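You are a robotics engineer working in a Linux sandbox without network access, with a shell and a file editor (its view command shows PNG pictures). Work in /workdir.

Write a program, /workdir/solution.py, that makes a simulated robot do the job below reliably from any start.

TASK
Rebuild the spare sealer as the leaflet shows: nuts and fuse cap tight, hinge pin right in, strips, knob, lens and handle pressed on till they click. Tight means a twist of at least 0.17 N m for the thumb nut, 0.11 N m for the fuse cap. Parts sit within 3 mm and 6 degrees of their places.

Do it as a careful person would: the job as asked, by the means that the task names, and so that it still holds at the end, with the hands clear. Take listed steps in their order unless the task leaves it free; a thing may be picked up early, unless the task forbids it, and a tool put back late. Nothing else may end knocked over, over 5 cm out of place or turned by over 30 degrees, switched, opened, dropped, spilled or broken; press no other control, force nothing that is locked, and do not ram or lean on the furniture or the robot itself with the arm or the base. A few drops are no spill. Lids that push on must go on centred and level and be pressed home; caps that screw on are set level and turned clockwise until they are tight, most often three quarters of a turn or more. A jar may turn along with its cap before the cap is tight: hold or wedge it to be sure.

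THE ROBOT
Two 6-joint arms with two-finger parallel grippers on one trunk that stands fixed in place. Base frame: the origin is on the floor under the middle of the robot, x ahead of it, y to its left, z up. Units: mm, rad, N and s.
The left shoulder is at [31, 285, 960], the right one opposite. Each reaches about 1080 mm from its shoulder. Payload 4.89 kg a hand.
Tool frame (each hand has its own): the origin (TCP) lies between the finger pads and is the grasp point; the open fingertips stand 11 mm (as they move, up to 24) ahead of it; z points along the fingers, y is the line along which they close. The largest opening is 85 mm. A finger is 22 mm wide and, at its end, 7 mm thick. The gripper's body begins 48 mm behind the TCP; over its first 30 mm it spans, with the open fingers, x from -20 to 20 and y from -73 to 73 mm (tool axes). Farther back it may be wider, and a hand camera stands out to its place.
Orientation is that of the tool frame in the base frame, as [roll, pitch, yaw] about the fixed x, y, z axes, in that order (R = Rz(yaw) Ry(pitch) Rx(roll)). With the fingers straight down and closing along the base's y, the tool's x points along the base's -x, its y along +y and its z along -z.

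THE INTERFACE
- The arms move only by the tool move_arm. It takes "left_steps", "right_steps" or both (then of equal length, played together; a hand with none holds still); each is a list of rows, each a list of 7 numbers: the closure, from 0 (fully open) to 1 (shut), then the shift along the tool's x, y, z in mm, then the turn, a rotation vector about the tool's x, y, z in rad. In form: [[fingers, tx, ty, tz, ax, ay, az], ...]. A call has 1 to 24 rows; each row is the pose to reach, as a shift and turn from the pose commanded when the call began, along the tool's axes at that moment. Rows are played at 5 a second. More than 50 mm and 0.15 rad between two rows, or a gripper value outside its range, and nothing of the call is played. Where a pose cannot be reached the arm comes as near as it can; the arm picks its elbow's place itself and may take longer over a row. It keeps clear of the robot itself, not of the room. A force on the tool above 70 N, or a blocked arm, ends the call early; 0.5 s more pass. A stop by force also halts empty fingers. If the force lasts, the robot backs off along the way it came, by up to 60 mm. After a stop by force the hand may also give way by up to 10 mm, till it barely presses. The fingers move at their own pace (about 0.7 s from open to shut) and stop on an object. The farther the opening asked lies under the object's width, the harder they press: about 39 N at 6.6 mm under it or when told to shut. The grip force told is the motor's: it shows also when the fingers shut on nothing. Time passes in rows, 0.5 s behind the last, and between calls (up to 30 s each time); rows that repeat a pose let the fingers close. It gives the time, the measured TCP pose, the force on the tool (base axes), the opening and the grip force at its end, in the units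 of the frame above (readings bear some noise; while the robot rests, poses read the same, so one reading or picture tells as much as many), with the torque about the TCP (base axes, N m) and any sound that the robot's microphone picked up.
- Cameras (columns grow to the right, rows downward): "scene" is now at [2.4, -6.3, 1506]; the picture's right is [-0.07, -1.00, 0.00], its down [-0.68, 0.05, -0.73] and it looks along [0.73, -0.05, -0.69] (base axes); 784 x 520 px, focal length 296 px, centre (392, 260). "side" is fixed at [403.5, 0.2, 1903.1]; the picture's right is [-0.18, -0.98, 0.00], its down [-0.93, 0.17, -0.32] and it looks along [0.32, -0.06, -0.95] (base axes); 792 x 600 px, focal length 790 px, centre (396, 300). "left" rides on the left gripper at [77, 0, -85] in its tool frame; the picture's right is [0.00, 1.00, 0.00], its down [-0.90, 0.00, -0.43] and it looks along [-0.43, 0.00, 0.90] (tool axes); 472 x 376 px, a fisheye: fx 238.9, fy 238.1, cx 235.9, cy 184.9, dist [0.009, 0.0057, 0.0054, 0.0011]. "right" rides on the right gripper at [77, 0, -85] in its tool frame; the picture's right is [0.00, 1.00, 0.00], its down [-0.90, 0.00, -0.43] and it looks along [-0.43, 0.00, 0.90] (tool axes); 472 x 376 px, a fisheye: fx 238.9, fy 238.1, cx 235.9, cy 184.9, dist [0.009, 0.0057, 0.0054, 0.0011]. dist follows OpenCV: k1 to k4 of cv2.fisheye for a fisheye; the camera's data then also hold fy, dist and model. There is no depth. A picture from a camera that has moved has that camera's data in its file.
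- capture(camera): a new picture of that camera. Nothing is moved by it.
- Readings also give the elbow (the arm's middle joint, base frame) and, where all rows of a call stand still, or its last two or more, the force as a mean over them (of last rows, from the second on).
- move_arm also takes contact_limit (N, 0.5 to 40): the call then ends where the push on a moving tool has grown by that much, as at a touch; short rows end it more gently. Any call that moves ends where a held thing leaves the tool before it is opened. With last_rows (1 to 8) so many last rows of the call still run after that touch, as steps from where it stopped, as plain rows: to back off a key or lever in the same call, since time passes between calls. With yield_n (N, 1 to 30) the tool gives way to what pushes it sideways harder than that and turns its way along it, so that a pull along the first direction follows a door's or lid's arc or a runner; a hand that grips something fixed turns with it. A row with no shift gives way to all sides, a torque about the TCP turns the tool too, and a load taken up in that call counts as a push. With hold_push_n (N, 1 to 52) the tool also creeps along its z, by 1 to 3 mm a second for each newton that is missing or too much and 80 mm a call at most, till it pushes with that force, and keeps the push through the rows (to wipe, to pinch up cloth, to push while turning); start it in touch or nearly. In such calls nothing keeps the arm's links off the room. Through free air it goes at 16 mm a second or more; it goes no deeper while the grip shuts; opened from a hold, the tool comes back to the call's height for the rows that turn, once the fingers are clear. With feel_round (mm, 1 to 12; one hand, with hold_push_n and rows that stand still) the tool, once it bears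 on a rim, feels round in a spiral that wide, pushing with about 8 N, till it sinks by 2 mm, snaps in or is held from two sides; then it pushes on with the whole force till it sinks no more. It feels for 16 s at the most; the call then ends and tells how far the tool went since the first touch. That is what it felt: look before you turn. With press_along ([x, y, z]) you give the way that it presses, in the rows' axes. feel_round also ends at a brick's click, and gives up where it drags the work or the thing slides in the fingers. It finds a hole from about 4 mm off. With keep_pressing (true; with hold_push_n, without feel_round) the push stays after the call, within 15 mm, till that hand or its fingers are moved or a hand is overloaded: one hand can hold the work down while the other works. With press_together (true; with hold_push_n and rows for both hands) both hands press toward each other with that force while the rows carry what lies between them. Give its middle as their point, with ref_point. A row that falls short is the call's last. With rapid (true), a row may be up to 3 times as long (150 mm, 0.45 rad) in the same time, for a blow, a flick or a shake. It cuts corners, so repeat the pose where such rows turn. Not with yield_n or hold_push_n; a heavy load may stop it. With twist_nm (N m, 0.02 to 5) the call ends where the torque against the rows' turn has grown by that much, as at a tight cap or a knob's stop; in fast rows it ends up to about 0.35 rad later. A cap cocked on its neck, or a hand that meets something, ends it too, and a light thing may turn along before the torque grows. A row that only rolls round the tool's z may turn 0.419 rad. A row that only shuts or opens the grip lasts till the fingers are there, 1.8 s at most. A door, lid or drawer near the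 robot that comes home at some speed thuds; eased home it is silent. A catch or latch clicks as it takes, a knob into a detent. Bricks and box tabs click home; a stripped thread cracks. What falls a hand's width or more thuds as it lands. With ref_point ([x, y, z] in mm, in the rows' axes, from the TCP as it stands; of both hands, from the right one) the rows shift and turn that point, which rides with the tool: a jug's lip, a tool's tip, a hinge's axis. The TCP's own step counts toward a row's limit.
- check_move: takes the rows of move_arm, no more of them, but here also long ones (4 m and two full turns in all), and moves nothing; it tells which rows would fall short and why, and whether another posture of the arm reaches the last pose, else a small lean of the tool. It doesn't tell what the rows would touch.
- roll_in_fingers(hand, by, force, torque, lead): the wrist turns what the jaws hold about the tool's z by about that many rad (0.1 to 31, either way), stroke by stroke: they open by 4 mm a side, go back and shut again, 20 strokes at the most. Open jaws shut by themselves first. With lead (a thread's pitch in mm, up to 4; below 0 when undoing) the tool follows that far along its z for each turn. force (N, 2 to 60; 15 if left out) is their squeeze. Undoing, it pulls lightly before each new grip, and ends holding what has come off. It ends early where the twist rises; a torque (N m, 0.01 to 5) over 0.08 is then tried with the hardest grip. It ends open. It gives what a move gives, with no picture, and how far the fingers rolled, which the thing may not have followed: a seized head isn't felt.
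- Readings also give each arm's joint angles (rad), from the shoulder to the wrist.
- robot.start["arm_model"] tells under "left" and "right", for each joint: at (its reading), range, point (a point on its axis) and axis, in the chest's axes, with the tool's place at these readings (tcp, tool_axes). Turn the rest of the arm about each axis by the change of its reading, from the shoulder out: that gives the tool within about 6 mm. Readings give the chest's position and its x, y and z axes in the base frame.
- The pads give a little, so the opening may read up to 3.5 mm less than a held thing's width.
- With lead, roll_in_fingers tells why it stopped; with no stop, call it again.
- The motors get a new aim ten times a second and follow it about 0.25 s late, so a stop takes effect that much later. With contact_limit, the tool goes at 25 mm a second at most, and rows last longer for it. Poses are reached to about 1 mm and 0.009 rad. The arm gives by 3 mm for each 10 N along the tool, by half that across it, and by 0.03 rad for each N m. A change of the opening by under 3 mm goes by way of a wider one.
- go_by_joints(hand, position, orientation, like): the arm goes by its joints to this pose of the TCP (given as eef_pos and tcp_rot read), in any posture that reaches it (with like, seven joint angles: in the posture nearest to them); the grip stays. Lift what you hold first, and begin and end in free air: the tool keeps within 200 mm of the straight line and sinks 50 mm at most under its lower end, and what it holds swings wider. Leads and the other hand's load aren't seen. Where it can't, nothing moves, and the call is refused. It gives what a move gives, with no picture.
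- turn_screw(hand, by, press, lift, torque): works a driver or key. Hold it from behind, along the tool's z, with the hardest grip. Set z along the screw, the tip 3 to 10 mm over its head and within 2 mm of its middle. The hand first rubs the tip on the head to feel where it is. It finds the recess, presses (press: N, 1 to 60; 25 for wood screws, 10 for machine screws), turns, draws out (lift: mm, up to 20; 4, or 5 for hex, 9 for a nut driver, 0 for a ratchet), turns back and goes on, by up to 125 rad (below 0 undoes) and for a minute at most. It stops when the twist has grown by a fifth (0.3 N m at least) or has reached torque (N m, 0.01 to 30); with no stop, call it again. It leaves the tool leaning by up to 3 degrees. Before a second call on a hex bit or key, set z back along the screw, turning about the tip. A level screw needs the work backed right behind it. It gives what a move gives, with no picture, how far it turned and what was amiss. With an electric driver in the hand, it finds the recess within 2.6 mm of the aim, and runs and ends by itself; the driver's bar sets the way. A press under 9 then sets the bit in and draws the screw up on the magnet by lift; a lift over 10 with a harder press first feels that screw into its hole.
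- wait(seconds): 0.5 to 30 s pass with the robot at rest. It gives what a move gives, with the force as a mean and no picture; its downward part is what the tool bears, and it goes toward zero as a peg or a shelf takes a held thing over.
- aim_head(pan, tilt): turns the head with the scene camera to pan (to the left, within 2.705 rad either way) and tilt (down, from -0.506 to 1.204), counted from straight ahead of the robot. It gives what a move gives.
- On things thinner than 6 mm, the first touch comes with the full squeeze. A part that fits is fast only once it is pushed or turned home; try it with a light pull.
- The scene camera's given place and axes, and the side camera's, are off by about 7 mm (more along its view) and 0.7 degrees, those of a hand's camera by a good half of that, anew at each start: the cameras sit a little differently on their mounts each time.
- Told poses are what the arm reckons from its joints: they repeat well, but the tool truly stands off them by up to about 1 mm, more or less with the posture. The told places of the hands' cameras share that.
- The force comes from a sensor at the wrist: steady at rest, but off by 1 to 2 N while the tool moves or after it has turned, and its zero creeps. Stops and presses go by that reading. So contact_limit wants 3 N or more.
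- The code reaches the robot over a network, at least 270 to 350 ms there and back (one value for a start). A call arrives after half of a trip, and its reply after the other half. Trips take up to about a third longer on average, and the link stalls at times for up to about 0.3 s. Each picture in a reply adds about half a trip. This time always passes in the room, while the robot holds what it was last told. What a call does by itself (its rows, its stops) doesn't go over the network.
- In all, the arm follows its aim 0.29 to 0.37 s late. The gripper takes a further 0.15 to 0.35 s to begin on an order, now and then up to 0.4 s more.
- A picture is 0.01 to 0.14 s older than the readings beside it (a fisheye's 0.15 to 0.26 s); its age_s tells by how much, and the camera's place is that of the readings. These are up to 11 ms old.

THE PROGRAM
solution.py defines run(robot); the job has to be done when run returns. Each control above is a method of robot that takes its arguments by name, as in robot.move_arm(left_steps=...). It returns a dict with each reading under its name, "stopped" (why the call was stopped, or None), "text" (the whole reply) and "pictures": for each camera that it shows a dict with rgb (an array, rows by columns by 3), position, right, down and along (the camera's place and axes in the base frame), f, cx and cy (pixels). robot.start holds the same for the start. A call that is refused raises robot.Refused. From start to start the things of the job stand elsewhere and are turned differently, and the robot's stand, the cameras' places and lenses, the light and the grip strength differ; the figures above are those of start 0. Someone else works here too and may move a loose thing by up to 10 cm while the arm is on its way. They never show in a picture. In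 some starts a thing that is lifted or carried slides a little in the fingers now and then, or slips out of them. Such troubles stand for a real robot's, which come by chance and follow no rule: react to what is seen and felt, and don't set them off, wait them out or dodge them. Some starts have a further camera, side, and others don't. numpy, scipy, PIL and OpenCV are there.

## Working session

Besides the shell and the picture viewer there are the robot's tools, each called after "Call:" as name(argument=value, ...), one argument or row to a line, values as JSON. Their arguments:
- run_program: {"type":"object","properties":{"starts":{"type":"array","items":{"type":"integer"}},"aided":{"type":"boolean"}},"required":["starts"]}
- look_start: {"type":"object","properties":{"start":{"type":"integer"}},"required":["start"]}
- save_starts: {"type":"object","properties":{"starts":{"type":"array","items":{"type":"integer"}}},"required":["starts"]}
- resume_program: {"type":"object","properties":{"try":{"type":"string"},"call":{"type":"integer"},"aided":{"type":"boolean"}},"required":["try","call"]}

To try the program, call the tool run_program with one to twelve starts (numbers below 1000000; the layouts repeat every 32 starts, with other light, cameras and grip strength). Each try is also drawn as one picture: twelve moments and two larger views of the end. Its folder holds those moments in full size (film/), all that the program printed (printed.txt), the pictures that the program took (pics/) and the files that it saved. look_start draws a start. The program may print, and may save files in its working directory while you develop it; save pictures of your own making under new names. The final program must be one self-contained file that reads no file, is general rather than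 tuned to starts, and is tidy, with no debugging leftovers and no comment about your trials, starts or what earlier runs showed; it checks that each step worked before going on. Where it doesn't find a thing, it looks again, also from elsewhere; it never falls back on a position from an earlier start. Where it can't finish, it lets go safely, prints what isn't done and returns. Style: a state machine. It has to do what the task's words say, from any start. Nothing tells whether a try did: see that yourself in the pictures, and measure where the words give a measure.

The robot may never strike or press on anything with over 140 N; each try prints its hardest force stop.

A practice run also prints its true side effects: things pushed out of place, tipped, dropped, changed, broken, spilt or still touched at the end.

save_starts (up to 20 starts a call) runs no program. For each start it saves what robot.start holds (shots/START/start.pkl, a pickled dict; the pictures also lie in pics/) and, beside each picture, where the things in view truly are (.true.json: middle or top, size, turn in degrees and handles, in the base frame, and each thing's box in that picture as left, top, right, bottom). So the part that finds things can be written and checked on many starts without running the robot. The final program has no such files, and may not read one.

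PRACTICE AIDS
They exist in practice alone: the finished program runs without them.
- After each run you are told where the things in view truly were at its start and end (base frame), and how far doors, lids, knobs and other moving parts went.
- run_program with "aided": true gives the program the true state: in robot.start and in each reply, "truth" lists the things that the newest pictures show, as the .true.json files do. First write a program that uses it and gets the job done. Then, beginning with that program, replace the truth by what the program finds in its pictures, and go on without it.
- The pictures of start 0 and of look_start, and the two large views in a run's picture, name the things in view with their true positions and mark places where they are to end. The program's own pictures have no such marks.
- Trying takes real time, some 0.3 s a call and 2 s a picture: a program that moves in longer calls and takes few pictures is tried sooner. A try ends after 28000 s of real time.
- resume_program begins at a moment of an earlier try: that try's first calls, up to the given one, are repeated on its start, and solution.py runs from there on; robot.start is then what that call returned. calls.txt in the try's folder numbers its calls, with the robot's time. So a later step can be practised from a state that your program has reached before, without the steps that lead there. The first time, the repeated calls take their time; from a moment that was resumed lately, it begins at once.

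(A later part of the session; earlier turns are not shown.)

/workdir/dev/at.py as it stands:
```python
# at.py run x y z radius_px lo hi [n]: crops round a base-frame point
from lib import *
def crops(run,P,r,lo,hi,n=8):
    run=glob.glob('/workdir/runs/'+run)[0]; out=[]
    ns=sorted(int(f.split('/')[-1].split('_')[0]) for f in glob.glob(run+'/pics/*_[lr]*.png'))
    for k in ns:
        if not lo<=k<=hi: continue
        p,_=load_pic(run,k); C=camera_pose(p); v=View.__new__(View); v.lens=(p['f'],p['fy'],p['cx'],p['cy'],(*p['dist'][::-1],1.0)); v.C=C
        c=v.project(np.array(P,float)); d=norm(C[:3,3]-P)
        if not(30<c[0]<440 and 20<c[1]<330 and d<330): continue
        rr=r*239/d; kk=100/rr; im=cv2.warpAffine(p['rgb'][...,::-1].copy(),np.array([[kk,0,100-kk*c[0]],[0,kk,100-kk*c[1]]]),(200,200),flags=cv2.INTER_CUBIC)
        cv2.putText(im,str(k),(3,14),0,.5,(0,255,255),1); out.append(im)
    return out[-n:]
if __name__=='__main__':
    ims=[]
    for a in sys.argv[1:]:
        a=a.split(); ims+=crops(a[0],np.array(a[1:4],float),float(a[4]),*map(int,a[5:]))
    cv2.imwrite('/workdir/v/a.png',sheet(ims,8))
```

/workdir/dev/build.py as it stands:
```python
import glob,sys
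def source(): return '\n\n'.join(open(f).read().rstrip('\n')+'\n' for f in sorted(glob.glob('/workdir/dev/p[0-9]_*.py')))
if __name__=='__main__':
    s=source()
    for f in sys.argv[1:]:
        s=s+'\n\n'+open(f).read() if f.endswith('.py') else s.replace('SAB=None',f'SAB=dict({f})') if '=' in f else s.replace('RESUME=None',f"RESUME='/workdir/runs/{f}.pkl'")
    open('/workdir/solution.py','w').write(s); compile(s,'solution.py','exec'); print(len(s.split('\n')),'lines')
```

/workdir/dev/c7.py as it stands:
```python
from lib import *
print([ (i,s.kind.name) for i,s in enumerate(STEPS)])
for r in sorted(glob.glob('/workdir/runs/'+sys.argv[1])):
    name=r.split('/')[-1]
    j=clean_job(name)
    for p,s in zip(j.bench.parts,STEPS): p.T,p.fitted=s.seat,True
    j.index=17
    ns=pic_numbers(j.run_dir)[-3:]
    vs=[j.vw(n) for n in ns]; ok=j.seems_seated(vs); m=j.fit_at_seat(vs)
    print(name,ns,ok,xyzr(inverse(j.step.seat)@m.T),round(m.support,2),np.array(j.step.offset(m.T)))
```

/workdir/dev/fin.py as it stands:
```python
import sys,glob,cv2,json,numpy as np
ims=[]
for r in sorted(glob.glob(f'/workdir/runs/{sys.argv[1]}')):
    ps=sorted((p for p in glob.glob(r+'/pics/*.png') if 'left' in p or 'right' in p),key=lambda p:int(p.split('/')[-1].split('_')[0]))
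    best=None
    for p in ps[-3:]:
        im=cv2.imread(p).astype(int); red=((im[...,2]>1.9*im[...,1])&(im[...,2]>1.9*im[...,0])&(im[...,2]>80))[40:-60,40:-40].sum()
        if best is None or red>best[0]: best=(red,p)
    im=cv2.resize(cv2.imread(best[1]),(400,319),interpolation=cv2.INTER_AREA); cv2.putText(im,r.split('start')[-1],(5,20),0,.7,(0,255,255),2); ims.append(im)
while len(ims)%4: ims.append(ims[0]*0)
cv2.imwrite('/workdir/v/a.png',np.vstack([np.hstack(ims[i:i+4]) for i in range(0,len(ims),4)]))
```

Call:
resume_program(
  try="029_start173",
  call=534,
)

```text
start 173: the program ran to its end; ended at 1359 s after 103 calls; force stops 0; side effects: none; picture: runs/032_start173/film.png
truly, at the start (base frame, mm): ceramic bush middle [679.0, 435.0, 747.0], turned -133.0 degrees; ceramic bush middle [1021.0, 235.0, 747.0], turned 144.0 degrees; insulating bar middle [574.0, 506.0, 759.0], turned 119.0 degrees; heating element middle [610.0, 380.0, 761.0], turned -46.0 degrees; glass cloth cover middle [518.0, 646.0, 749.0], turned 36.0 degrees; timer module middle [650.0, 725.0, 757.0], turned -82.0 degrees; cartridge fuse middle [798.0, 280.0, 759.0], turned -96.0 degrees; rubber buffer middle [946.0, 123.0, 761.0], turned -174.0 degrees; spare sealer arm middle [574.0, 346.0, 776.0], turned -45.0 degrees; hinge pin middle [824.0, 167.0, 749.0], turned 131.0 degrees; thumb nut middle [832.0, 240.0, 746.0], turned 173.0 degrees; thumb nut middle [980.0, 324.0, 746.0], turned -139.0 degrees; clamp strip middle [444.0, 678.0, 753.0], turned 45.0 degrees; clamp strip middle [580.0, 865.0, 753.0], turned 37.0 degrees; timer knob middle [842.0, 86.0, 749.0], turned -60.0 degrees; fuse cap middle [997.0, 141.0, 754.0], turned 117.0 degrees
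truly, at the end (base frame, mm): insulating bar middle [734.0, 530.0, 797.0], turned 135.0 degrees; heating element middle [734.0, 529.0, 807.0], turned -45.0 degrees; glass cloth cover middle [734.0, 530.0, 799.0], turned -45.0 degrees; timer module middle [626.0, 541.0, 807.0], turned -45.0 degrees; rubber buffer middle [621.0, 643.0, 811.0], turned 168.0 degrees; spare sealer arm middle [739.0, 525.0, 834.0], turned -45.0 degrees; hinge pin middle [855.0, 402.0, 829.0], turned 135.0 degrees; thumb nut middle [819.0, 444.0, 816.0], turned 142.0 degrees; thumb nut middle [649.0, 614.0, 816.0], turned -131.0 degrees; clamp strip middle [749.0, 544.0, 805.0], turned -45.0 degrees; clamp strip middle [719.0, 514.0, 805.0], turned -45.0 degrees; timer knob middle [627.0, 543.0, 825.0], turned -21.0 degrees; fuse cap middle [696.0, 470.0, 818.0], turned 74.0 degrees; lamp lens middle [742.0, 424.0, 798.0], turned -157.0 degrees; sealer handle middle [642.0, 622.0, 861.0], turned -45.0 degrees; teal low sandal band middle [88.0, 909.0, 763.0], turned -45.0 degrees
```

```bash
cd /workdir; cp dev/clean_029.py solution.py; grep -v -E 'match|aim miss|capture|HELD|SEAT|OVER' runs/032_start173/log.txt | cut -c1-150 | head -48; grep -E '^(==|hinge|handle|The|Not)' runs/032_start173/log.txt | cut -d' ' -f1-3 | tr '\n' ';'
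```

```text
== insert 16 hinge pin t0 call0 cpu2
   #1 t1151 l4  > [ -63.8 -161.4  146.8] F 0.0 -0.3 0.1 M 0.05 0.0 -0.02 g 15.6 38.6   
STOP stopped in row 8 (left hand): the force on the tool changed by as much as was asked; the commanded pose now lies on the row's line, as far along 
   #2 t1153 l10 conta6 > [ -63.3 -161.2  124.2] F 0.2 -0.3 0.6 M 0.0 0.05 -0.02 g 15.6 38.6 row 8: the force on the tool changed by as much   
hinge pin: it was held up above its place
== recover 16 hinge pin t1153.3 call2 cpu2
   #3 t1154 l1  > [ -63.2 -161.2  124.2] F 0.0 0.1 -0.1 M -0.02 0.0 -0.01 g 15.6 38.6   
== set_down 16 hinge pin t1154.3 call3 cpu3
   #4 t1159 l10  > [-116.6 -240.3   76.5] F 2.9 0.6 2.1 M -0.08 0.45 0.01 g 15.6 38.9   
   #5 t1160 l3 conta6 > [-116.2 -240.4   72.6] F -0.3 0.0 0.2 M 0.0 -0.06 0.02 g 15.6 39.1 row 3: the force on the tool changed by as much   
hinge pin: it did not come down on the table
== recover 16 hinge pin t1160.0 call5 cpu3
   #6 t1161 l1  > [-116.2 -240.2   72.6] F -0.3 0.2 0.2 M -0.03 -0.06 0.01 g 15.6 38.5   
== set_down 16 hinge pin t1161.1 call6 cpu4
   #7 t1165 l10  > [-124.3 -261.6   76.5] F -2.4 -0.5 -1.8 M 0.04 -0.38 -0.01 g 15.6 38.7   
   #8 t1167 l3 conta6 > [-124.2 -261.6   72.5] F -0.5 -0.1 0.0 M -0.03 -0.06 -0.01 g 15.6 38.3 row 3: the force on the tool changed by as much   
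   #9 t1168 l1  > [-124.1 -261.7   72.5] F -0.6 0.0 -0.3 M -0.01 -0.07 -0.01 g 23.7 0.1   
   #10 t1170 l1  > [-124.1 -261.7   72.5] F -0.7 0.1 -0.4 M -0.04 -0.09 0.0 g 23.7 0.0   
== search 16 hinge pin t1169.5 call10 cpu4
   #11 t1172 l6  > [-126.7 -278.5  184.8] F 0.4 0.4 0.6 M -0.06 0.06 0.0 g 85.2 0.0   
   #13 t1176 l8  > [ -63.6 -241.9  185.8] F 4.9 1.9 4.4 M -0.21 0.67 0.08 g 85.2 0.1   
   #15 t1180 l14  > [ -35.4 -280.4  182.4] F -4.2 -0.9 -2.6 M 0.02 -0.62 0.06 g 85.2 0.0   
SEEK hinge pin [ -93.82 -259.67    3.36  116.82    1.85 -135.13] [0.48 0.48 0.48 0.47]
HUNT 15 0.57 [-124.5 -260.7    6.4] tilt 85 dir -178; 0.57 [-124.4 -260.7    6.4] tilt 85 dir -178; 0.45 [-124.2 -260.6    7.8] tilt 82 dir -178;
   #17 t1185 l8  > [-116.3 -268.2   83.9] F 0.0 0.2 0.8 M -0.04 -0.01 0.0 g 85.2 0.1   
   #19 t1189 l10  > [-123.3 -270.6   84.3] F 5.9 1.5 4.3 M -0.11 0.89 0.02 g 85.2 0.1   
   #21 t1194 l16  > [-110.7 -249.    83. ] F -3.5 -0.6 -2.6 M -0.02 -0.51 0.02 g 85.2 0.1   
HUNT 17 0.56 [-124.  -261.1    6.4] tilt 85 dir -179; 0.54 [-124.  -261.1    6.4] tilt 85 dir -179; 0.53 [-124.1 -261.     6.4] tilt 85 dir -179;
FOUND [-124.  -261.1    6.4] tilt 85 dir -179 true None
== plan 16 hinge pin t1193.5 call22 cpu9
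PLAN l1 hold [16.77  0.   60.62] pitch 82 part [ -93.64 -260.54    3.77   22.9   -82.65  -23.46]
== pick 16 hinge pin t1193.5 call22 cpu9
   #23 t1199 l9  > [-152.8 -261.2   66.2] F -0.8 -0.3 -0.5 M 0.05 -0.09 -0.01 g 60.5 0.1   
   #25 t1201 l1  > [-152.9 -261.8   65.9] F -0.3 0.1 -0.7 M -0.02 -0.02 -0.01 g 27.9 0.1   
   #26 t1204 l10 conta5 > [-153.6 -261.9   25.6] F -0.6 -0.1 0.1 M 0.0 -0.1 0.01 g 27.9 0.1   
   #27 t1205 l1  > [-153.6 -261.9   25.7] F -0.8 -0.1 0.3 M 0.0 -0.09 0.0 g 16.0 38.7   
== insert 16 hinge pin t1205.2 call27 cpu9
STOP stopped in row 13 (left hand): the held thing left the tool; the commanded pose is now the measured one
   #28 t1209 l13  > [ -62.8 -160.5  142.9] F -0.3 -0.5 -0.5 M 0.06 -0.05 -0.01 g 0.0 29.0 row 13: the held thing left the tool; the comman  
hinge pin: the left hand was held up: stopped in row 13 (left hand): the held thing left the tool; the commanded pose is now the measured one
== recover 16 hinge pin t1208.9 call28 cpu9
   #29 t1210 l1  > [ -62.8 -160.5  142.7] F -0.1 -0.4 -1.0 M 0.06 -0.01 0.0 g 0.0 29.1   
   #30 t1212 l1  > [ -62.8 -160.5  142.7] F -0.1 -0.5 -1.2 M 0.08 -0.02 0.0 g 6.0 0.0   
   #31 t1213 l1  > [ -62.8 -160.5  142.8] F -0.1 -0.4 -0.5 M 0.04 -0.01 0.0 g 6.0 0.2   
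== plan 16 hinge pin t1212.6 call31 cpu9
== search 16 hinge pin t1212.6 call31 cpu9
   #32 t1215 l4  > [ -61.8 -169.7  185.5] F 0.6 0.7 1.0 M -0.1 0.08 0.01 g 85.2 0.1   
   #34 t1218 l8  > [   8.3 -142.3  184.7] F 4.8 1.2 4.4 M -0.11 0.63 0.04 g 85.2 0.0   
== insert 16;hinge pin: it;== recover 16;== set_down 16;hinge pin: it;== recover 16;== set_down 16;== search 16;== plan 16;== pick 16;== insert 16;hinge pin: the;== recover 16;== plan 16;== search 16;== plan 16;== pick 16;== insert 16;== press 16;== check 16;== plan 17;== pick 17;== insert 17;== check 17;== plan 16;== press 16;== check 16;== finish 16;The sealer is;
```

```bash
cd /workdir/dev; python3 build.py; cp ../solution.py clean_033.py; mkdir -p bak8; cp p[0-9]_*.py bak8/; diff clean_029.py clean_033.py; awk 'length>120' ../solution.py | wc -l; python3 -m pyflakes ../solution.py 2>&1 | head -3
```

```text
2443 lines
1519c1519
<         """Go to a pose over the top of everything; load holds points of a carried part, in the tool frame."""
---
>         """Go to a pose over the top of everything; with a load (its points, in the tool frame), stay above it."""
1524,1526c1524,1526
<         step, angle = (46, 0.3) if load is None else (26, 0.14)
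<         poses = between(self.T, path[0], step / 2) + thinned(path, step, angle) + between(path[-1], goal, 15)
<         stopped = self.follow(poses + [goal], opening, rapid=load is None)
---
>         step, angle, end = (46, 0.3, goal) if load is None else (26, 0.14, path[-1])
>         poses = between(self.T, path[0], step / 2) + thinned(path, step, angle) + between(path[-1], end, 15)
>         stopped = self.follow(poses + [end], opening, rapid=load is None)
2125,2127c2125,2128
<         """Bring the held part to a pose."""
<         load = apply(self.held, skin(self.part.kind.shape, 12))
<         self.hand.travel(T @ inverse(self.held), self.bench.airspace(self.part), load=load)
---
>         """Bring the held part down to a pose, by touch as it may have swung low. Tells whether it got there."""
>         tool, load = T @ inverse(self.held), apply(self.held, skin(self.part.kind.shape, 12))
>         self.hand.travel(tool, self.bench.airspace(self.part), load=load)
>         stopped = self.hand.follow(between(self.hand.T, tool, 4.5) + [tool], contact_limit=6)
2128a2130
>         return not stopped
2190,2195c2192,2196
<         self.carry(shifted(T, Z * 40))
<         self.see_held(hand.look())
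<         tool = T @ inverse(self.held)
<         hand.move(shifted(tool, Z * 35))
<         if not hand.shift(-Z * 27, 5, contact_limit=4):
<             hand.push(-Z * 20, 3)
---
>         if self.carry(shifted(T, Z * 40)):
>             self.see_held(hand.look())
>             hand.move(shifted(T, Z * 35) @ inverse(self.held))
>             if not hand.shift(-Z * 27, 5, contact_limit=4):
>                 hand.push(-Z * 20, 3)
2196a2198
>         tool = T @ inverse(self.held)
2262c2264,2265
<         self.carry(step.seat @ flat(0, 0, step.entry + 10) @ self.leg.turn_at_goal)
---
>         if not self.carry(step.seat @ flat(0, 0, step.entry + 10) @ self.leg.turn_at_goal):
>             raise Mishap('it was held up above its place')
0
python3.13: No module named pyflakes
```

Call:
run_program(
  starts=[208,209,210,212,213,214,216,217,219,220,221,222],
)

```text
start 208: the program ran to its end; ended at 1521 s after 740 calls; force stops 0; side effects: none; picture: runs/033_start208/film.png
truly, at the start (base frame, mm): ceramic bush middle [978.0, -340.0, 747.0], turned 30.0 degrees; ceramic bush middle [857.0, -435.0, 747.0], turned -52.0 degrees; insulating bar middle [773.0, -292.0, 747.0], turned -81.0 degrees; heating element middle [700.0, -106.0, 761.0], turned -94.0 degrees; glass cloth cover middle [850.0, 164.0, 749.0], turned -3.0 degrees; timer module middle [687.0, 131.0, 757.0], turned -155.0 degrees; cartridge fuse middle [738.0, -334.0, 759.0], turned 176.0 degrees; rubber buffer middle [985.0, -406.0, 761.0], turned -6.0 degrees; spare sealer arm middle [650.0, -112.0, 776.0], turned -90.0 degrees; hinge pin middle [708.0, -484.0, 746.0], turned -57.0 degrees; thumb nut middle [875.0, -374.0, 746.0], turned -55.0 degrees; thumb nut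 middle [772.0, -446.0, 746.0], turned -99.0 degrees; clamp strip middle [859.0, 233.0, 753.0], turned -4.0 degrees; clamp strip middle [841.0, 299.0, 753.0], turned 3.0 degrees; timer knob middle [847.0, -555.0, 749.0], turned -118.0 degrees; fuse cap middle [891.0, -500.0, 754.0], turned -13.0 degrees
truly, at the end (base frame, mm): ceramic bush middle [893.0, 25.0, 797.0], turned -144.0 degrees; ceramic bush middle [893.0, -216.0, 797.0], turned 45.0 degrees; insulating bar middle [893.0, -96.0, 797.0], turned -90.0 degrees; heating element middle [893.0, -96.0, 807.0], turned -90.0 degrees; glass cloth cover middle [893.0, -96.0, 799.0], turned 90.0 degrees; timer module middle [825.0, -11.0, 807.0], turned -90.0 degrees; cartridge fuse middle [825.0, -111.0, 809.0], turned -175.0 degrees; rubber buffer middle [893.0, 65.0, 811.0], turned 51.0 degrees; spare sealer arm middle [893.0, -102.0, 834.0], turned -90.0 degrees; hinge pin middle [888.0, -271.0, 829.0], turned -90.0 degrees; thumb nut middle [893.0, 25.0, 816.0], turned -44.0 degrees; thumb nut middle [893.0, -215.0, 816.0], turned -46.0 degrees; clamp strip middle [914.0, -95.0, 805.0], turned 90.0 degrees; clamp strip middle [872.0, -95.0, 805.0], turned -90.0 degrees; timer knob middle [827.0, -11.0, 825.0], turned -78.0 degrees; fuse cap middle [825.0, -110.0, 818.0], turned -33.0 degrees
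ceramic bush: it is no longer where it was
The sealer is rebuilt.

start 209: the program ran to its end; ended at 1281 s after 579 calls; force stops 0; side effects: none; picture: runs/033_start209/film.png
truly, at the start (base frame, mm): ceramic bush middle [1008.0, -305.0, 747.0], turned 2.0 degrees; ceramic bush middle [909.0, -395.0, 747.0], turned 50.0 degrees; insulating bar middle [740.0, -10.0, 765.0], turned -90.0 degrees; heating element middle [701.0, 26.0, 761.0], turned -91.0 degrees; glass cloth cover middle [962.0, 264.0, 749.0], turned 3.0 degrees; timer module middle [960.0, 428.0, 757.0], turned -6.0 degrees; cartridge fuse middle [613.0, -224.0, 759.0], turned -7.0 degrees; rubber buffer middle [922.0, -300.0, 761.0], turned 153.0 degrees; spare sealer arm middle [650.0, -12.0, 776.0], turned -90.0 degrees; hinge pin middle [625.0, -278.0, 746.0], turned 11.0 degrees; thumb nut middle [820.0, -265.0, 746.0], turned 107.0 degrees; thumb nut middle [715.0, -336.0, 746.0], turned -126.0 degrees; clamp strip middle [920.0, 355.0, 753.0], turned -18.0 degrees; clamp strip middle [770.0, 330.0, 753.0], turned 64.0 degrees; timer knob middle [817.0, -447.0, 749.0], turned 15.0 degrees; fuse cap middle [806.0, -365.0, 754.0], turned 84.0 degrees
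truly, at the end (base frame, mm): ceramic bush middle [893.0, -116.0, 797.0], turned -78.0 degrees; ceramic bush middle [893.0, 125.0, 797.0], turned 124.0 degrees; insulating bar middle [893.0, 5.0, 797.0], turned -90.0 degrees; heating element middle [893.0, 4.0, 807.0], turned -90.0 degrees; glass cloth cover middle [893.0, 5.0, 799.0], turned -90.0 degrees; timer module middle [826.0, 89.0, 807.0], turned -90.0 degrees; rubber buffer middle [894.0, 166.0, 811.0], turned -168.0 degrees; spare sealer arm middle [894.0, -1.0, 834.0], turned -90.0 degrees; hinge pin middle [888.0, -170.0, 829.0], turned -90.0 degrees; thumb nut middle [893.0, -115.0, 816.0], turned 155.0 degrees; thumb nut middle [893.0, 125.0, 816.0], turned -102.0 degrees; clamp strip middle [872.0, 5.0, 805.0], turned -90.0 degrees; clamp strip middle [914.0, 5.0, 805.0], turned -90.0 degrees; timer knob middle [828.0, 89.0, 825.0], turned 85.0 degrees; fuse cap middle [825.0, -10.0, 818.0], turned 51.0 degrees; lamp lens middle [825.0, -75.0, 798.0], turned -102.0 degrees
The sealer is rebuilt.

start 210: the program ran to its end; ended at 1557 s after 704 calls; force stops 0; side effects: none; picture: runs/033_start210/film.png
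truly, at the start (base frame, mm): ceramic bush middle [787.0, -316.0, 747.0], turned -123.0 degrees; ceramic bush middle [938.0, -462.0, 747.0], turned -70.0 degrees; insulating bar middle [740.0, -110.0, 765.0], turned -90.0 degrees; heating element middle [702.0, -110.0, 761.0], turned -90.0 degrees; glass cloth cover middle [741.0, 146.0, 749.0], turned 178.0 degrees; timer module middle [662.0, 223.0, 757.0], turned -92.0 degrees; cartridge fuse middle [679.0, -318.0, 759.0], turned 114.0 degrees; rubber buffer middle [844.0, -418.0, 761.0], turned 155.0 degrees; spare sealer arm middle [650.0, -112.0, 776.0], turned -90.0 degrees; hinge pin middle [647.0, -488.0, 746.0], turned -172.0 degrees; thumb nut middle [742.0, -344.0, 746.0], turned 140.0 degrees; thumb nut middle [801.0, -368.0, 746.0], turned 154.0 degrees; clamp strip middle [825.0, 239.0, 753.0], turned -2.0 degrees; clamp strip middle [942.0, 297.0, 753.0], turned 3.0 degrees; timer knob middle [798.0, -492.0, 749.0], turned 111.0 degrees; fuse cap middle [876.0, -578.0, 754.0], turned 101.0 degrees
truly, at the end (base frame, mm): ceramic bush middle [892.0, -215.0, 797.0], turned -82.0 degrees; ceramic bush middle [893.0, 25.0, 797.0], turned 18.0 degrees; insulating bar middle [892.0, -95.0, 797.0], turned -90.0 degrees; heating element middle [893.0, -96.0, 807.0], turned -90.0 degrees; glass cloth cover middle [894.0, -96.0, 799.0], turned -90.0 degrees; timer module middle [825.0, -11.0, 807.0], turned -90.0 degrees; cartridge fuse middle [826.0, -111.0, 809.0], turned 128.0 degrees; rubber buffer middle [893.0, 65.0, 811.0], turned -142.0 degrees; spare sealer arm middle [892.0, -102.0, 834.0], turned -90.0 degrees; hinge pin middle [888.0, -270.0, 829.0], turned -90.0 degrees; thumb nut middle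 [893.0, 25.0, 816.0], turned 143.0 degrees; thumb nut middle [893.0, -215.0, 816.0], turned -163.0 degrees; clamp strip middle [872.0, -95.0, 805.0], turned -90.0 degrees; clamp strip middle [914.0, -95.0, 805.0], turned 90.0 degrees; timer knob middle [828.0, -11.0, 825.0], turned 152.0 degrees; fuse cap middle [825.0, -110.0, 818.0], turned 92.0 degrees
glass cloth cover: the right hand was held up: stopped in row 9 (right hand): the held thing left the tool; the commanded pose is now the measured one
The sealer is rebuilt.

start 212: the program ran to its end; ended at 1637 s after 703 calls; force stops 0; side effects: none; picture: runs/033_start212/film.png
truly, at the start (base frame, mm): ceramic bush middle [673.0, -450.0, 747.0], turned -43.0 degrees; ceramic bush middle [772.0, -381.0, 747.0], turned 93.0 degrees; insulating bar middle [773.0, 77.0, 747.0], turned 87.0 degrees; heating element middle [711.0, -62.0, 761.0], turned -90.0 degrees; glass cloth cover middle [840.0, 207.0, 749.0], turned 0.0 degrees; timer module middle [718.0, 348.0, 757.0], turned 18.0 degrees; cartridge fuse middle [768.0, -268.0, 759.0], turned 86.0 degrees; rubber buffer middle [1003.0, -303.0, 761.0], turned 170.0 degrees; spare sealer arm middle [650.0, -61.0, 776.0], turned -90.0 degrees; hinge pin middle [624.0, -382.0, 746.0], turned -7.0 degrees; thumb nut middle [803.0, -324.0, 746.0], turned 82.0 degrees; thumb nut middle [816.0, -413.0, 746.0], turned 164.0 degrees; clamp strip middle [829.0, 274.0, 753.0], turned 0.0 degrees; clamp strip middle [849.0, 393.0, 753.0], turned 92.0 degrees; timer knob middle [728.0, -491.0, 749.0], turned -139.0 degrees; fuse cap middle [953.0, -398.0, 754.0], turned -63.0 degrees
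truly, at the end (base frame, mm): ceramic bush middle [893.0, 75.0, 797.0], turned 37.0 degrees; ceramic bush middle [893.0, -166.0, 797.0], turned -166.0 degrees; insulating bar middle [894.0, -45.0, 797.0], turned 90.0 degrees; heating element middle [893.0, -45.0, 807.0], turned -90.0 degrees; glass cloth cover middle [894.0, -44.0, 799.0], turned 90.0 degrees; timer module middle [826.0, 41.0, 807.0], turned -90.0 degrees; cartridge fuse middle [826.0, -60.0, 809.0], turned 106.0 degrees; rubber buffer middle [893.0, 116.0, 811.0], turned -138.0 degrees; spare sealer arm middle [893.0, -52.0, 834.0], turned -90.0 degrees; hinge pin middle [888.0, -220.0, 829.0], turned -90.0 degrees; thumb nut middle [893.0, 75.0, 816.0], turned 87.0 degrees; thumb nut middle [893.0, -165.0, 816.0], turned -145.0 degrees; clamp strip middle [914.0, -45.0, 805.0], turned 90.0 degrees; clamp strip middle [872.0, -45.0, 805.0], turned -90.0 degrees; timer knob middle [829.0, 41.0, 825.0], turned -99.0 degrees; fuse cap middle [825.0, -60.0, 818.0], turned -86.0 degrees
glass cloth cover: the left hand was held up: stopped in row 12 (left hand): the held thing left the tool; the commanded pose is now the measured one
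clamp strip: the left hand was held up: stopped in row 10 (left hand): the held thing left the tool; the commanded pose is now the measured one
timer module: the left hand was held up: stopped in row 13 (left hand): the held thing left the tool; the commanded pose is now the measured one
The sealer is rebuilt.

start 213: the program ran to its end; ended at 1393 s after 609 calls; force stops 0; side effects: none; picture: runs/033_start213/film.png
truly, at the start (base frame, mm): ceramic bush middle [625.0, -293.0, 747.0], turned 89.0 degrees; ceramic bush middle [790.0, -216.0, 747.0], turned -180.0 degrees; insulating bar middle [948.0, -22.0, 747.0], turned 88.0 degrees; heating element middle [707.0, 7.0, 761.0], turned -89.0 degrees; glass cloth cover middle [794.0, 254.0, 749.0], turned -8.0 degrees; timer module middle [642.0, 232.0, 757.0], turned 37.0 degrees; cartridge fuse middle [742.0, -299.0, 759.0], turned -177.0 degrees; rubber buffer middle [891.0, -325.0, 761.0], turned 0.0 degrees; spare sealer arm middle [650.0, -12.0, 776.0], turned -90.0 degrees; hinge pin middle [679.0, -340.0, 757.0], turned -90.0 degrees; thumb nut middle [741.0, -242.0, 746.0], turned 156.0 degrees; thumb nut middle [838.0, -275.0, 746.0], turned -101.0 degrees; clamp strip middle [901.0, 333.0, 753.0], turned 7.0 degrees; clamp strip middle [898.0, 422.0, 753.0], turned 142.0 degrees; timer knob middle [634.0, -387.0, 749.0], turned 17.0 degrees; fuse cap middle [845.0, -348.0, 754.0], turned 84.0 degrees
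truly, at the end (base frame, mm): ceramic bush middle [893.0, 125.0, 797.0], turned -153.0 degrees; ceramic bush middle [893.0, -116.0, 797.0], turned 39.0 degrees; insulating bar middle [892.0, 4.0, 797.0], turned 90.0 degrees; heating element middle [893.0, 5.0, 807.0], turned -90.0 degrees; glass cloth cover middle [893.0, 5.0, 799.0], turned -90.0 degrees; timer module middle [826.0, 89.0, 807.0], turned -90.0 degrees; cartridge fuse middle [826.0, -10.0, 809.0], turned -157.0 degrees; rubber buffer middle [893.0, 166.0, 811.0], turned 37.0 degrees; spare sealer arm middle [893.0, -2.0, 834.0], turned -90.0 degrees; hinge pin middle [888.0, -171.0, 829.0], turned -90.0 degrees; thumb nut middle [893.0, 125.0, 816.0], turned 170.0 degrees; thumb nut middle [893.0, -115.0, 816.0], turned -74.0 degrees; clamp strip middle [914.0, 5.0, 805.0], turned -90.0 degrees; clamp strip middle [872.0, 5.0, 805.0], turned 90.0 degrees; timer knob middle [828.0, 89.0, 825.0], turned 97.0 degrees; fuse cap middle [825.0, -10.0, 818.0], turned 47.0 degrees
heating element: it is not in its place
The sealer is rebuilt.

start 214: the program ran to its end; ended at 1266 s after 588 calls; force stops 0; side effects: none; picture: runs/033_start214/film.png
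truly, at the start (base frame, mm): ceramic bush middle [811.0, -276.0, 747.0], turned -52.0 degrees; ceramic bush middle [742.0, -86.0, 747.0], turned -25.0 degrees; insulating bar middle [740.0, 190.0, 765.0], turned -90.0 degrees; heating element middle [702.0, 209.0, 761.0], turned -88.0 degrees; glass cloth cover middle [839.0, 458.0, 749.0], turned 2.0 degrees; timer module middle [767.0, 381.0, 757.0], turned -76.0 degrees; cartridge fuse middle [675.0, -66.0, 759.0], turned -90.0 degrees; rubber buffer middle [702.0, -268.0, 761.0], turned -107.0 degrees; spare sealer arm middle [650.0, 188.0, 776.0], turned -90.0 degrees; hinge pin middle [671.0, -112.0, 749.0], turned -75.0 degrees; thumb nut middle [888.0, -99.0, 746.0], turned 63.0 degrees; thumb nut middle [832.0, -72.0, 746.0], turned 75.0 degrees; clamp strip middle [841.0, 525.0, 753.0], turned 3.0 degrees; clamp strip middle [947.0, 608.0, 753.0], turned 155.0 degrees; timer knob middle [777.0, -180.0, 749.0], turned -60.0 degrees; fuse cap middle [817.0, -127.0, 754.0], turned -48.0 degrees
truly, at the end (base frame, mm): ceramic bush middle [893.0, 84.0, 797.0], turned -90.0 degrees; ceramic bush middle [893.0, 324.0, 797.0], turned 95.0 degrees; insulating bar middle [894.0, 205.0, 797.0], turned -90.0 degrees; heating element middle [893.0, 204.0, 807.0], turned -90.0 degrees; glass cloth cover middle [894.0, 204.0, 799.0], turned -90.0 degrees; timer module middle [826.0, 289.0, 807.0], turned -90.0 degrees; cartridge fuse middle [825.0, 189.0, 809.0], turned -71.0 degrees; spare sealer arm middle [893.0, 198.0, 834.0], turned -90.0 degrees; hinge pin middle [889.0, 29.0, 829.0], turned -90.0 degrees; thumb nut middle [893.0, 325.0, 816.0], turned 56.0 degrees; thumb nut middle [893.0, 85.0, 816.0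], turned 36.0 degrees; clamp strip middle [914.0, 205.0, 805.0], turned -90.0 degrees; clamp strip middle [872.0, 205.0, 805.0], turned 90.0 degrees; timer knob middle [828.0, 289.0, 825.0], turned 41.0 degrees; fuse cap middle [825.0, 190.0, 818.0], turned -110.0 degrees; lamp lens middle [825.0, 125.0, 798.0], turned -162.0 degrees
thumb nut: it is no longer where it was
The sealer is rebuilt.

start 216: the program ran to its end; ended at 1535 s after 672 calls; force stops 0; side effects: none; picture: runs/033_start216/film.png
truly, at the start (base frame, mm): ceramic bush middle [714.0, -285.0, 747.0], turned 86.0 degrees; ceramic bush middle [953.0, -286.0, 747.0], turned 27.0 degrees; insulating bar middle [770.0, -45.0, 747.0], turned -91.0 degrees; heating element middle [697.0, -12.0, 757.0], turned -83.0 degrees; glass cloth cover middle [859.0, 240.0, 749.0], turned 7.0 degrees; timer module middle [659.0, 287.0, 757.0], turned 100.0 degrees; cartridge fuse middle [753.0, -280.0, 759.0], turned -178.0 degrees; rubber buffer middle [882.0, -341.0, 761.0], turned 123.0 degrees; spare sealer arm middle [819.0, -433.0, 766.0], turned 179.0 degrees; hinge pin middle [632.0, -347.0, 746.0], turned -50.0 degrees; thumb nut middle [812.0, -254.0, 746.0], turned 35.0 degrees; thumb nut middle [760.0, -332.0, 746.0], turned 158.0 degrees; clamp strip middle [870.0, 353.0, 753.0], turned -2.0 degrees; clamp strip middle [742.0, 465.0, 753.0], turned -8.0 degrees; timer knob middle [713.0, -383.0, 749.0], turned 35.0 degrees; fuse cap middle [865.0, -275.0, 754.0], turned -90.0 degrees
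truly, at the end (base frame, mm): ceramic bush middle [894.0, -115.0, 797.0], turned 176.0 degrees; ceramic bush middle [893.0, 125.0, 797.0], turned 84.0 degrees; insulating bar middle [892.0, 6.0, 797.0], turned -90.0 degrees; heating element middle [894.0, 6.0, 807.0], turned 90.0 degrees; glass cloth cover middle [893.0, 5.0, 799.0], turned 90.0 degrees; timer module middle [826.0, 91.0, 807.0], turned -90.0 degrees; cartridge fuse middle [826.0, -10.0, 809.0], turned -159.0 degrees; rubber buffer middle [893.0, 165.0, 811.0], turned 162.0 degrees; spare sealer arm middle [893.0, -2.0, 834.0], turned -90.0 degrees; hinge pin middle [889.0, -170.0, 829.0], turned -90.0 degrees; thumb nut middle [893.0, 125.0, 816.0], turned 28.0 degrees; thumb nut middle [893.0, -115.0, 816.0], turned -167.0 degrees; clamp strip middle [872.0, 5.0, 805.0], turned -90.0 degrees; clamp strip middle [914.0, 5.0, 805.0], turned -90.0 degrees; timer knob middle [829.0, 91.0, 825.0], turned 164.0 degrees; fuse cap middle [825.0, -10.0, 818.0], turned -126.0 degrees
heating element: it is not in its place
hinge pin: it is hard to get at
The sealer is rebuilt.

start 217: the program ran to its end; ended at 1488 s after 721 calls; force stops 0; side effects: none; picture: runs/033_start217/film.png
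truly, at the start (base frame, mm): ceramic bush middle [922.0, -435.0, 747.0], turned 149.0 degrees; ceramic bush middle [967.0, -201.0, 747.0], turned -20.0 degrees; insulating bar middle [864.0, 144.0, 748.0], turned 4.0 degrees; heating element middle [702.0, -160.0, 761.0], turned -90.0 degrees; glass cloth cover middle [903.0, 112.0, 749.0], turned -169.0 degrees; timer module middle [724.0, 225.0, 757.0], turned 132.0 degrees; cartridge fuse middle [749.0, -476.0, 759.0], turned -164.0 degrees; rubber buffer middle [964.0, -108.0, 761.0], turned -51.0 degrees; spare sealer arm middle [650.0, -161.0, 776.0], turned -90.0 degrees; hinge pin middle [687.0, -565.0, 746.0], turned -180.0 degrees; thumb nut middle [802.0, -450.0, 746.0], turned -84.0 degrees; thumb nut middle [869.0, -397.0, 746.0], turned 77.0 degrees; clamp strip middle [953.0, 222.0, 753.0], turned 14.0 degrees; clamp strip middle [812.0, 301.0, 753.0], turned -9.0 degrees; timer knob middle [860.0, -632.0, 749.0], turned 135.0 degrees; fuse cap middle [896.0, -552.0, 754.0], turned -53.0 degrees
truly, at the end (base frame, mm): ceramic bush middle [893.0, -24.0, 797.0], turned -120.0 degrees; ceramic bush middle [893.0, -266.0, 797.0], turned -120.0 degrees; insulating bar middle [893.0, -145.0, 797.0], turned 90.0 degrees; heating element middle [893.0, -145.0, 807.0], turned -90.0 degrees; glass cloth cover middle [893.0, -145.0, 799.0], turned -90.0 degrees; timer module middle [826.0, -60.0, 807.0], turned -90.0 degrees; cartridge fuse middle [824.0, -160.0, 809.0], turned -134.0 degrees; rubber buffer middle [892.0, 16.0, 811.0], turned -10.0 degrees; spare sealer arm middle [893.0, -151.0, 834.0], turned -90.0 degrees; hinge pin middle [888.0, -320.0, 829.0], turned -90.0 degrees; thumb nut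 middle [893.0, -25.0, 816.0], turned -69.0 degrees; thumb nut middle [893.0, -265.0, 816.0], turned 177.0 degrees; clamp strip middle [872.0, -145.0, 805.0], turned -90.0 degrees; clamp strip middle [914.0, -145.0, 805.0], turned -90.0 degrees; timer knob middle [828.0, -60.0, 825.0], turned 175.0 degrees; fuse cap middle [825.0, -160.0, 818.0], turned -64.0 degrees
The sealer is rebuilt.

start 219: the program ran to its end; ended at 1361 s after 588 calls; force stops 0; side effects: none; picture: runs/033_start219/film.png
truly, at the start (base frame, mm): ceramic bush middle [744.0, -257.0, 747.0], turned -94.0 degrees; ceramic bush middle [858.0, -280.0, 747.0], turned -16.0 degrees; insulating bar middle [740.0, -10.0, 765.0], turned -90.0 degrees; heating element middle [702.0, -10.0, 761.0], turned -90.0 degrees; glass cloth cover middle [835.0, 241.0, 749.0], turned 3.0 degrees; timer module middle [697.0, 405.0, 757.0], turned 117.0 degrees; cartridge fuse middle [628.0, -290.0, 759.0], turned 14.0 degrees; rubber buffer middle [948.0, -213.0, 761.0], turned 67.0 degrees; spare sealer arm middle [650.0, -11.0, 776.0], turned -90.0 degrees; hinge pin middle [672.0, -413.0, 746.0], turned -78.0 degrees; thumb nut middle [898.0, -248.0, 746.0], turned -93.0 degrees; thumb nut middle [939.0, -342.0, 746.0], turned 43.0 degrees; clamp strip middle [754.0, 329.0, 753.0], turned 5.0 degrees; clamp strip middle [971.0, 448.0, 753.0], turned 79.0 degrees; timer knob middle [795.0, -407.0, 749.0], turned -11.0 degrees; fuse cap middle [851.0, -513.0, 754.0], turned -2.0 degrees
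truly, at the end (base frame, mm): ceramic bush middle [893.0, 125.0, 797.0], turned -145.0 degrees; ceramic bush middle [893.0, -116.0, 797.0], turned 68.0 degrees; insulating bar middle [893.0, 6.0, 797.0], turned -90.0 degrees; heating element middle [894.0, 5.0, 807.0], turned -90.0 degrees; glass cloth cover middle [894.0, 6.0, 799.0], turned 90.0 degrees; timer module middle [825.0, 89.0, 807.0], turned -90.0 degrees; cartridge fuse middle [825.0, -10.0, 809.0], turned 34.0 degrees; rubber buffer middle [894.0, 166.0, 811.0], turned 7.0 degrees; spare sealer arm middle [893.0, -1.0, 834.0], turned -90.0 degrees; hinge pin middle [889.0, -170.0, 829.0], turned -90.0 degrees; thumb nut middle [893.0, -115.0, 816.0], turned 12.0 degrees; thumb nut middle [893.0, 125.0, 816.0], turned 51.0 degrees; clamp strip middle [872.0, 5.0, 805.0], turned -90.0 degrees; clamp strip middle [914.0, 5.0, 805.0], turned -90.0 degrees; timer knob middle [828.0, 89.0, 825.0], turned 59.0 degrees; fuse cap middle [825.0, -10.0, 818.0], turned -8.0 degrees
heating element: it is not in its place
The sealer is rebuilt.

start 220: the program ran to its end; ended at 1495 s after 713 calls; force stops 0; side effects: none; picture: runs/033_start220/film.png
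truly, at the start (base frame, mm): ceramic bush middle [730.0, -544.0, 747.0], turned 140.0 degrees; ceramic bush middle [766.0, -232.0, 747.0], turned -145.0 degrees; insulating bar middle [740.0, -160.0, 765.0], turned -90.0 degrees; heating element middle [702.0, -160.0, 761.0], turned -90.0 degrees; glass cloth cover middle [864.0, 105.0, 749.0], turned 8.0 degrees; timer module middle [765.0, 6.0, 757.0], turned -89.0 degrees; cartridge fuse middle [787.0, -478.0, 759.0], turned 73.0 degrees; rubber buffer middle [988.0, -273.0, 761.0], turned 78.0 degrees; spare sealer arm middle [650.0, -161.0, 776.0], turned -90.0 degrees; hinge pin middle [619.0, -453.0, 746.0], turned 167.0 degrees; thumb nut middle [906.0, -420.0, 746.0], turned -34.0 degrees; thumb nut middle [880.0, -498.0, 746.0], turned -60.0 degrees; clamp strip middle [824.0, 218.0, 753.0], turned -2.0 degrees; clamp strip middle [797.0, 305.0, 753.0], turned -8.0 degrees; timer knob middle [829.0, -589.0, 749.0], turned 26.0 degrees; fuse cap middle [860.0, -656.0, 754.0], turned 166.0 degrees
truly, at the end (base frame, mm): ceramic bush middle [893.0, -25.0, 797.0], turned -122.0 degrees; ceramic bush middle [893.0, -265.0, 797.0], turned 124.0 degrees; insulating bar middle [892.0, -146.0, 797.0], turned -90.0 degrees; heating element middle [893.0, -145.0, 807.0], turned -90.0 degrees; glass cloth cover middle [893.0, -146.0, 799.0], turned 90.0 degrees; timer module middle [826.0, -61.0, 807.0], turned -90.0 degrees; cartridge fuse middle [825.0, -160.0, 809.0], turned 103.0 degrees; rubber buffer middle [893.0, 15.0, 811.0], turned 138.0 degrees; spare sealer arm middle [893.0, -152.0, 834.0], turned -90.0 degrees; hinge pin middle [889.0, -320.0, 829.0], turned -90.0 degrees; thumb nut middle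 [893.0, -265.0, 816.0], turned 16.0 degrees; thumb nut middle [893.0, -25.0, 816.0], turned -62.0 degrees; clamp strip middle [872.0, -145.0, 805.0], turned 90.0 degrees; clamp strip middle [914.0, -145.0, 805.0], turned 90.0 degrees; timer knob middle [829.0, -61.0, 825.0], turned 67.0 degrees; fuse cap middle [825.0, -160.0, 818.0], turned 162.0 degrees
spare sealer arm: the right hand was held up: stopped in row 11 (right hand): the held thing left the tool; the commanded pose is now the measured one
handle: the right hand was held up: stopped in row 18 (right hand): the held thing left the tool; the commanded pose is now the measured one
The sealer is rebuilt.

start 221: the program ran to its end; ended at 1432 s after 655 calls; force stops 0; side effects: none; picture: runs/033_start221/film.png
truly, at the start (base frame, mm): ceramic bush middle [629.0, -500.0, 747.0], turned 145.0 degrees; ceramic bush middle [1005.0, -503.0, 747.0], turned -165.0 degrees; insulating bar middle [740.0, -110.0, 765.0], turned -90.0 degrees; heating element middle [702.0, -110.0, 761.0], turned -90.0 degrees; glass cloth cover middle [849.0, 160.0, 749.0], turned 0.0 degrees; timer module middle [687.0, 165.0, 757.0], turned -9.0 degrees; cartridge fuse middle [644.0, -388.0, 759.0], turned -55.0 degrees; rubber buffer middle [781.0, -160.0, 761.0], turned 142.0 degrees; spare sealer arm middle [650.0, -111.0, 776.0], turned -90.0 degrees; hinge pin middle [679.0, -440.0, 757.0], turned -90.0 degrees; thumb nut middle [767.0, -343.0, 746.0], turned 141.0 degrees; thumb nut middle [880.0, -452.0, 746.0], turned -99.0 degrees; clamp strip middle [866.0, 233.0, 753.0], turned -4.0 degrees; clamp strip middle [931.0, 304.0, 753.0], turned 155.0 degrees; timer knob middle [789.0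, -546.0, 749.0], turned -27.0 degrees; fuse cap middle [869.0, -564.0, 754.0], turned 173.0 degrees
truly, at the end (base frame, mm): ceramic bush middle [893.0, 26.0, 797.0], turned -119.0 degrees; ceramic bush middle [893.0, -215.0, 797.0], turned 124.0 degrees; insulating bar middle [892.0, -96.0, 797.0], turned -90.0 degrees; heating element middle [893.0, -95.0, 807.0], turned -90.0 degrees; glass cloth cover middle [894.0, -96.0, 799.0], turned 90.0 degrees; timer module middle [826.0, -11.0, 807.0], turned -89.0 degrees; cartridge fuse middle [826.0, -110.0, 809.0], turned -36.0 degrees; rubber buffer middle [893.0, 65.0, 811.0], turned 72.0 degrees; spare sealer arm middle [893.0, -101.0, 834.0], turned -90.0 degrees; hinge pin middle [889.0, -270.0, 829.0], turned -90.0 degrees; thumb nut middle [893.0, -215.0, 816.0], turned -180.0 degrees; thumb nut middle [893.0, 25.0, 816.0], turned -90.0 degrees; clamp strip middle [914.0, -95.0, 805.0], turned 90.0 degrees; clamp strip middle [872.0, -95.0, 805.0], turned 90.0 degrees; timer knob middle [828.0, -10.0, 825.0], turned 13.0 degrees; fuse cap middle [825.0, -110.0, 818.0], turned 160.0 degrees
The sealer is rebuilt.

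start 222: the program ran to its end; ended at 1392 s after 608 calls; force stops 0; side effects: none; picture: runs/033_start222/film.png
truly, at the start (base frame, mm): ceramic bush middle [672.0, -411.0, 747.0], turned -90.0 degrees; ceramic bush middle [775.0, -167.0, 747.0], turned 2.0 degrees; insulating bar middle [740.0, -10.0, 765.0], turned -90.0 degrees; heating element middle [702.0, -10.0, 761.0], turned -90.0 degrees; glass cloth cover middle [786.0, 239.0, 749.0], turned 0.0 degrees; timer module middle [652.0, 243.0, 757.0], turned 52.0 degrees; cartridge fuse middle [719.0, -274.0, 759.0], turned -84.0 degrees; rubber buffer middle [757.0, -419.0, 761.0], turned 33.0 degrees; spare sealer arm middle [650.0, -11.0, 776.0], turned -90.0 degrees; hinge pin middle [674.0, -304.0, 749.0], turned -66.0 degrees; thumb nut middle [892.0, -306.0, 746.0], turned -92.0 degrees; thumb nut middle [839.0, -320.0, 746.0], turned -23.0 degrees; clamp strip middle [942.0, 354.0, 753.0], turned -14.0 degrees; clamp strip middle [859.0, 424.0, 753.0], turned 16.0 degrees; timer knob middle [769.0, -363.0, 749.0], turned 48.0 degrees; fuse cap middle [864.0, -410.0, 754.0], turned -11.0 degrees
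truly, at the end (base frame, mm): ceramic bush middle [893.0, 125.0, 797.0], turned -17.0 degrees; ceramic bush middle [892.0, -115.0, 797.0], turned 82.0 degrees; insulating bar middle [893.0, 5.0, 797.0], turned -90.0 degrees; heating element middle [893.0, 5.0, 807.0], turned -90.0 degrees; glass cloth cover middle [892.0, 5.0, 799.0], turned -90.0 degrees; timer module middle [825.0, 89.0, 807.0], turned -90.0 degrees; cartridge fuse middle [825.0, -11.0, 809.0], turned -64.0 degrees; rubber buffer middle [893.0, 167.0, 811.0], turned 82.0 degrees; spare sealer arm middle [893.0, -2.0, 834.0], turned -90.0 degrees; hinge pin middle [889.0, -170.0, 829.0], turned -90.0 degrees; thumb nut middle [893.0, 125.0, 816.0], turned -120.0 degrees; thumb nut middle [893.0, -115.0, 816.0], turned 16.0 degrees; clamp strip middle [872.0, 5.0, 805.0], turned -90.0 degrees; clamp strip middle [914.0, 5.0, 805.0], turned -91.0 degrees; timer knob middle [827.0, 89.0, 825.0], turned 118.0 degrees; fuse cap middle [825.0, -10.0, 818.0], turned -37.0 degrees
thumb nut: the fingers did not get it
The sealer is rebuilt.
```

```bash
cd /workdir/dev; timeout 500 python3 c7.py '033*' | tail -12 | awk '{print $1,$5,$(NF-1),$NF}'; python3 at.py "033_start214 893 366 811 32 300 700 16" "033_start209 825 -10 815 35 380 500 8"; cp ../v/a.png ../v/b.png; python3 fin.py '033*'
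```

```text
033_start208 True 1.6 ]
033_start209 True 0.7 ]
033_start210 True [1.72 1.48]
033_start212 True [1.5 0.74]
033_start213 True [0.88 1.46]
033_start214 True [2.15 1.62]
033_start216 True [1.47 0.72]
033_start217 True [1.48 0.16]
033_start219 True [0.72 0.71]
033_start220 True [1.78 1.06]
033_start221 True [0.86 0.97]
033_start222 True [1.74 0.78]
```

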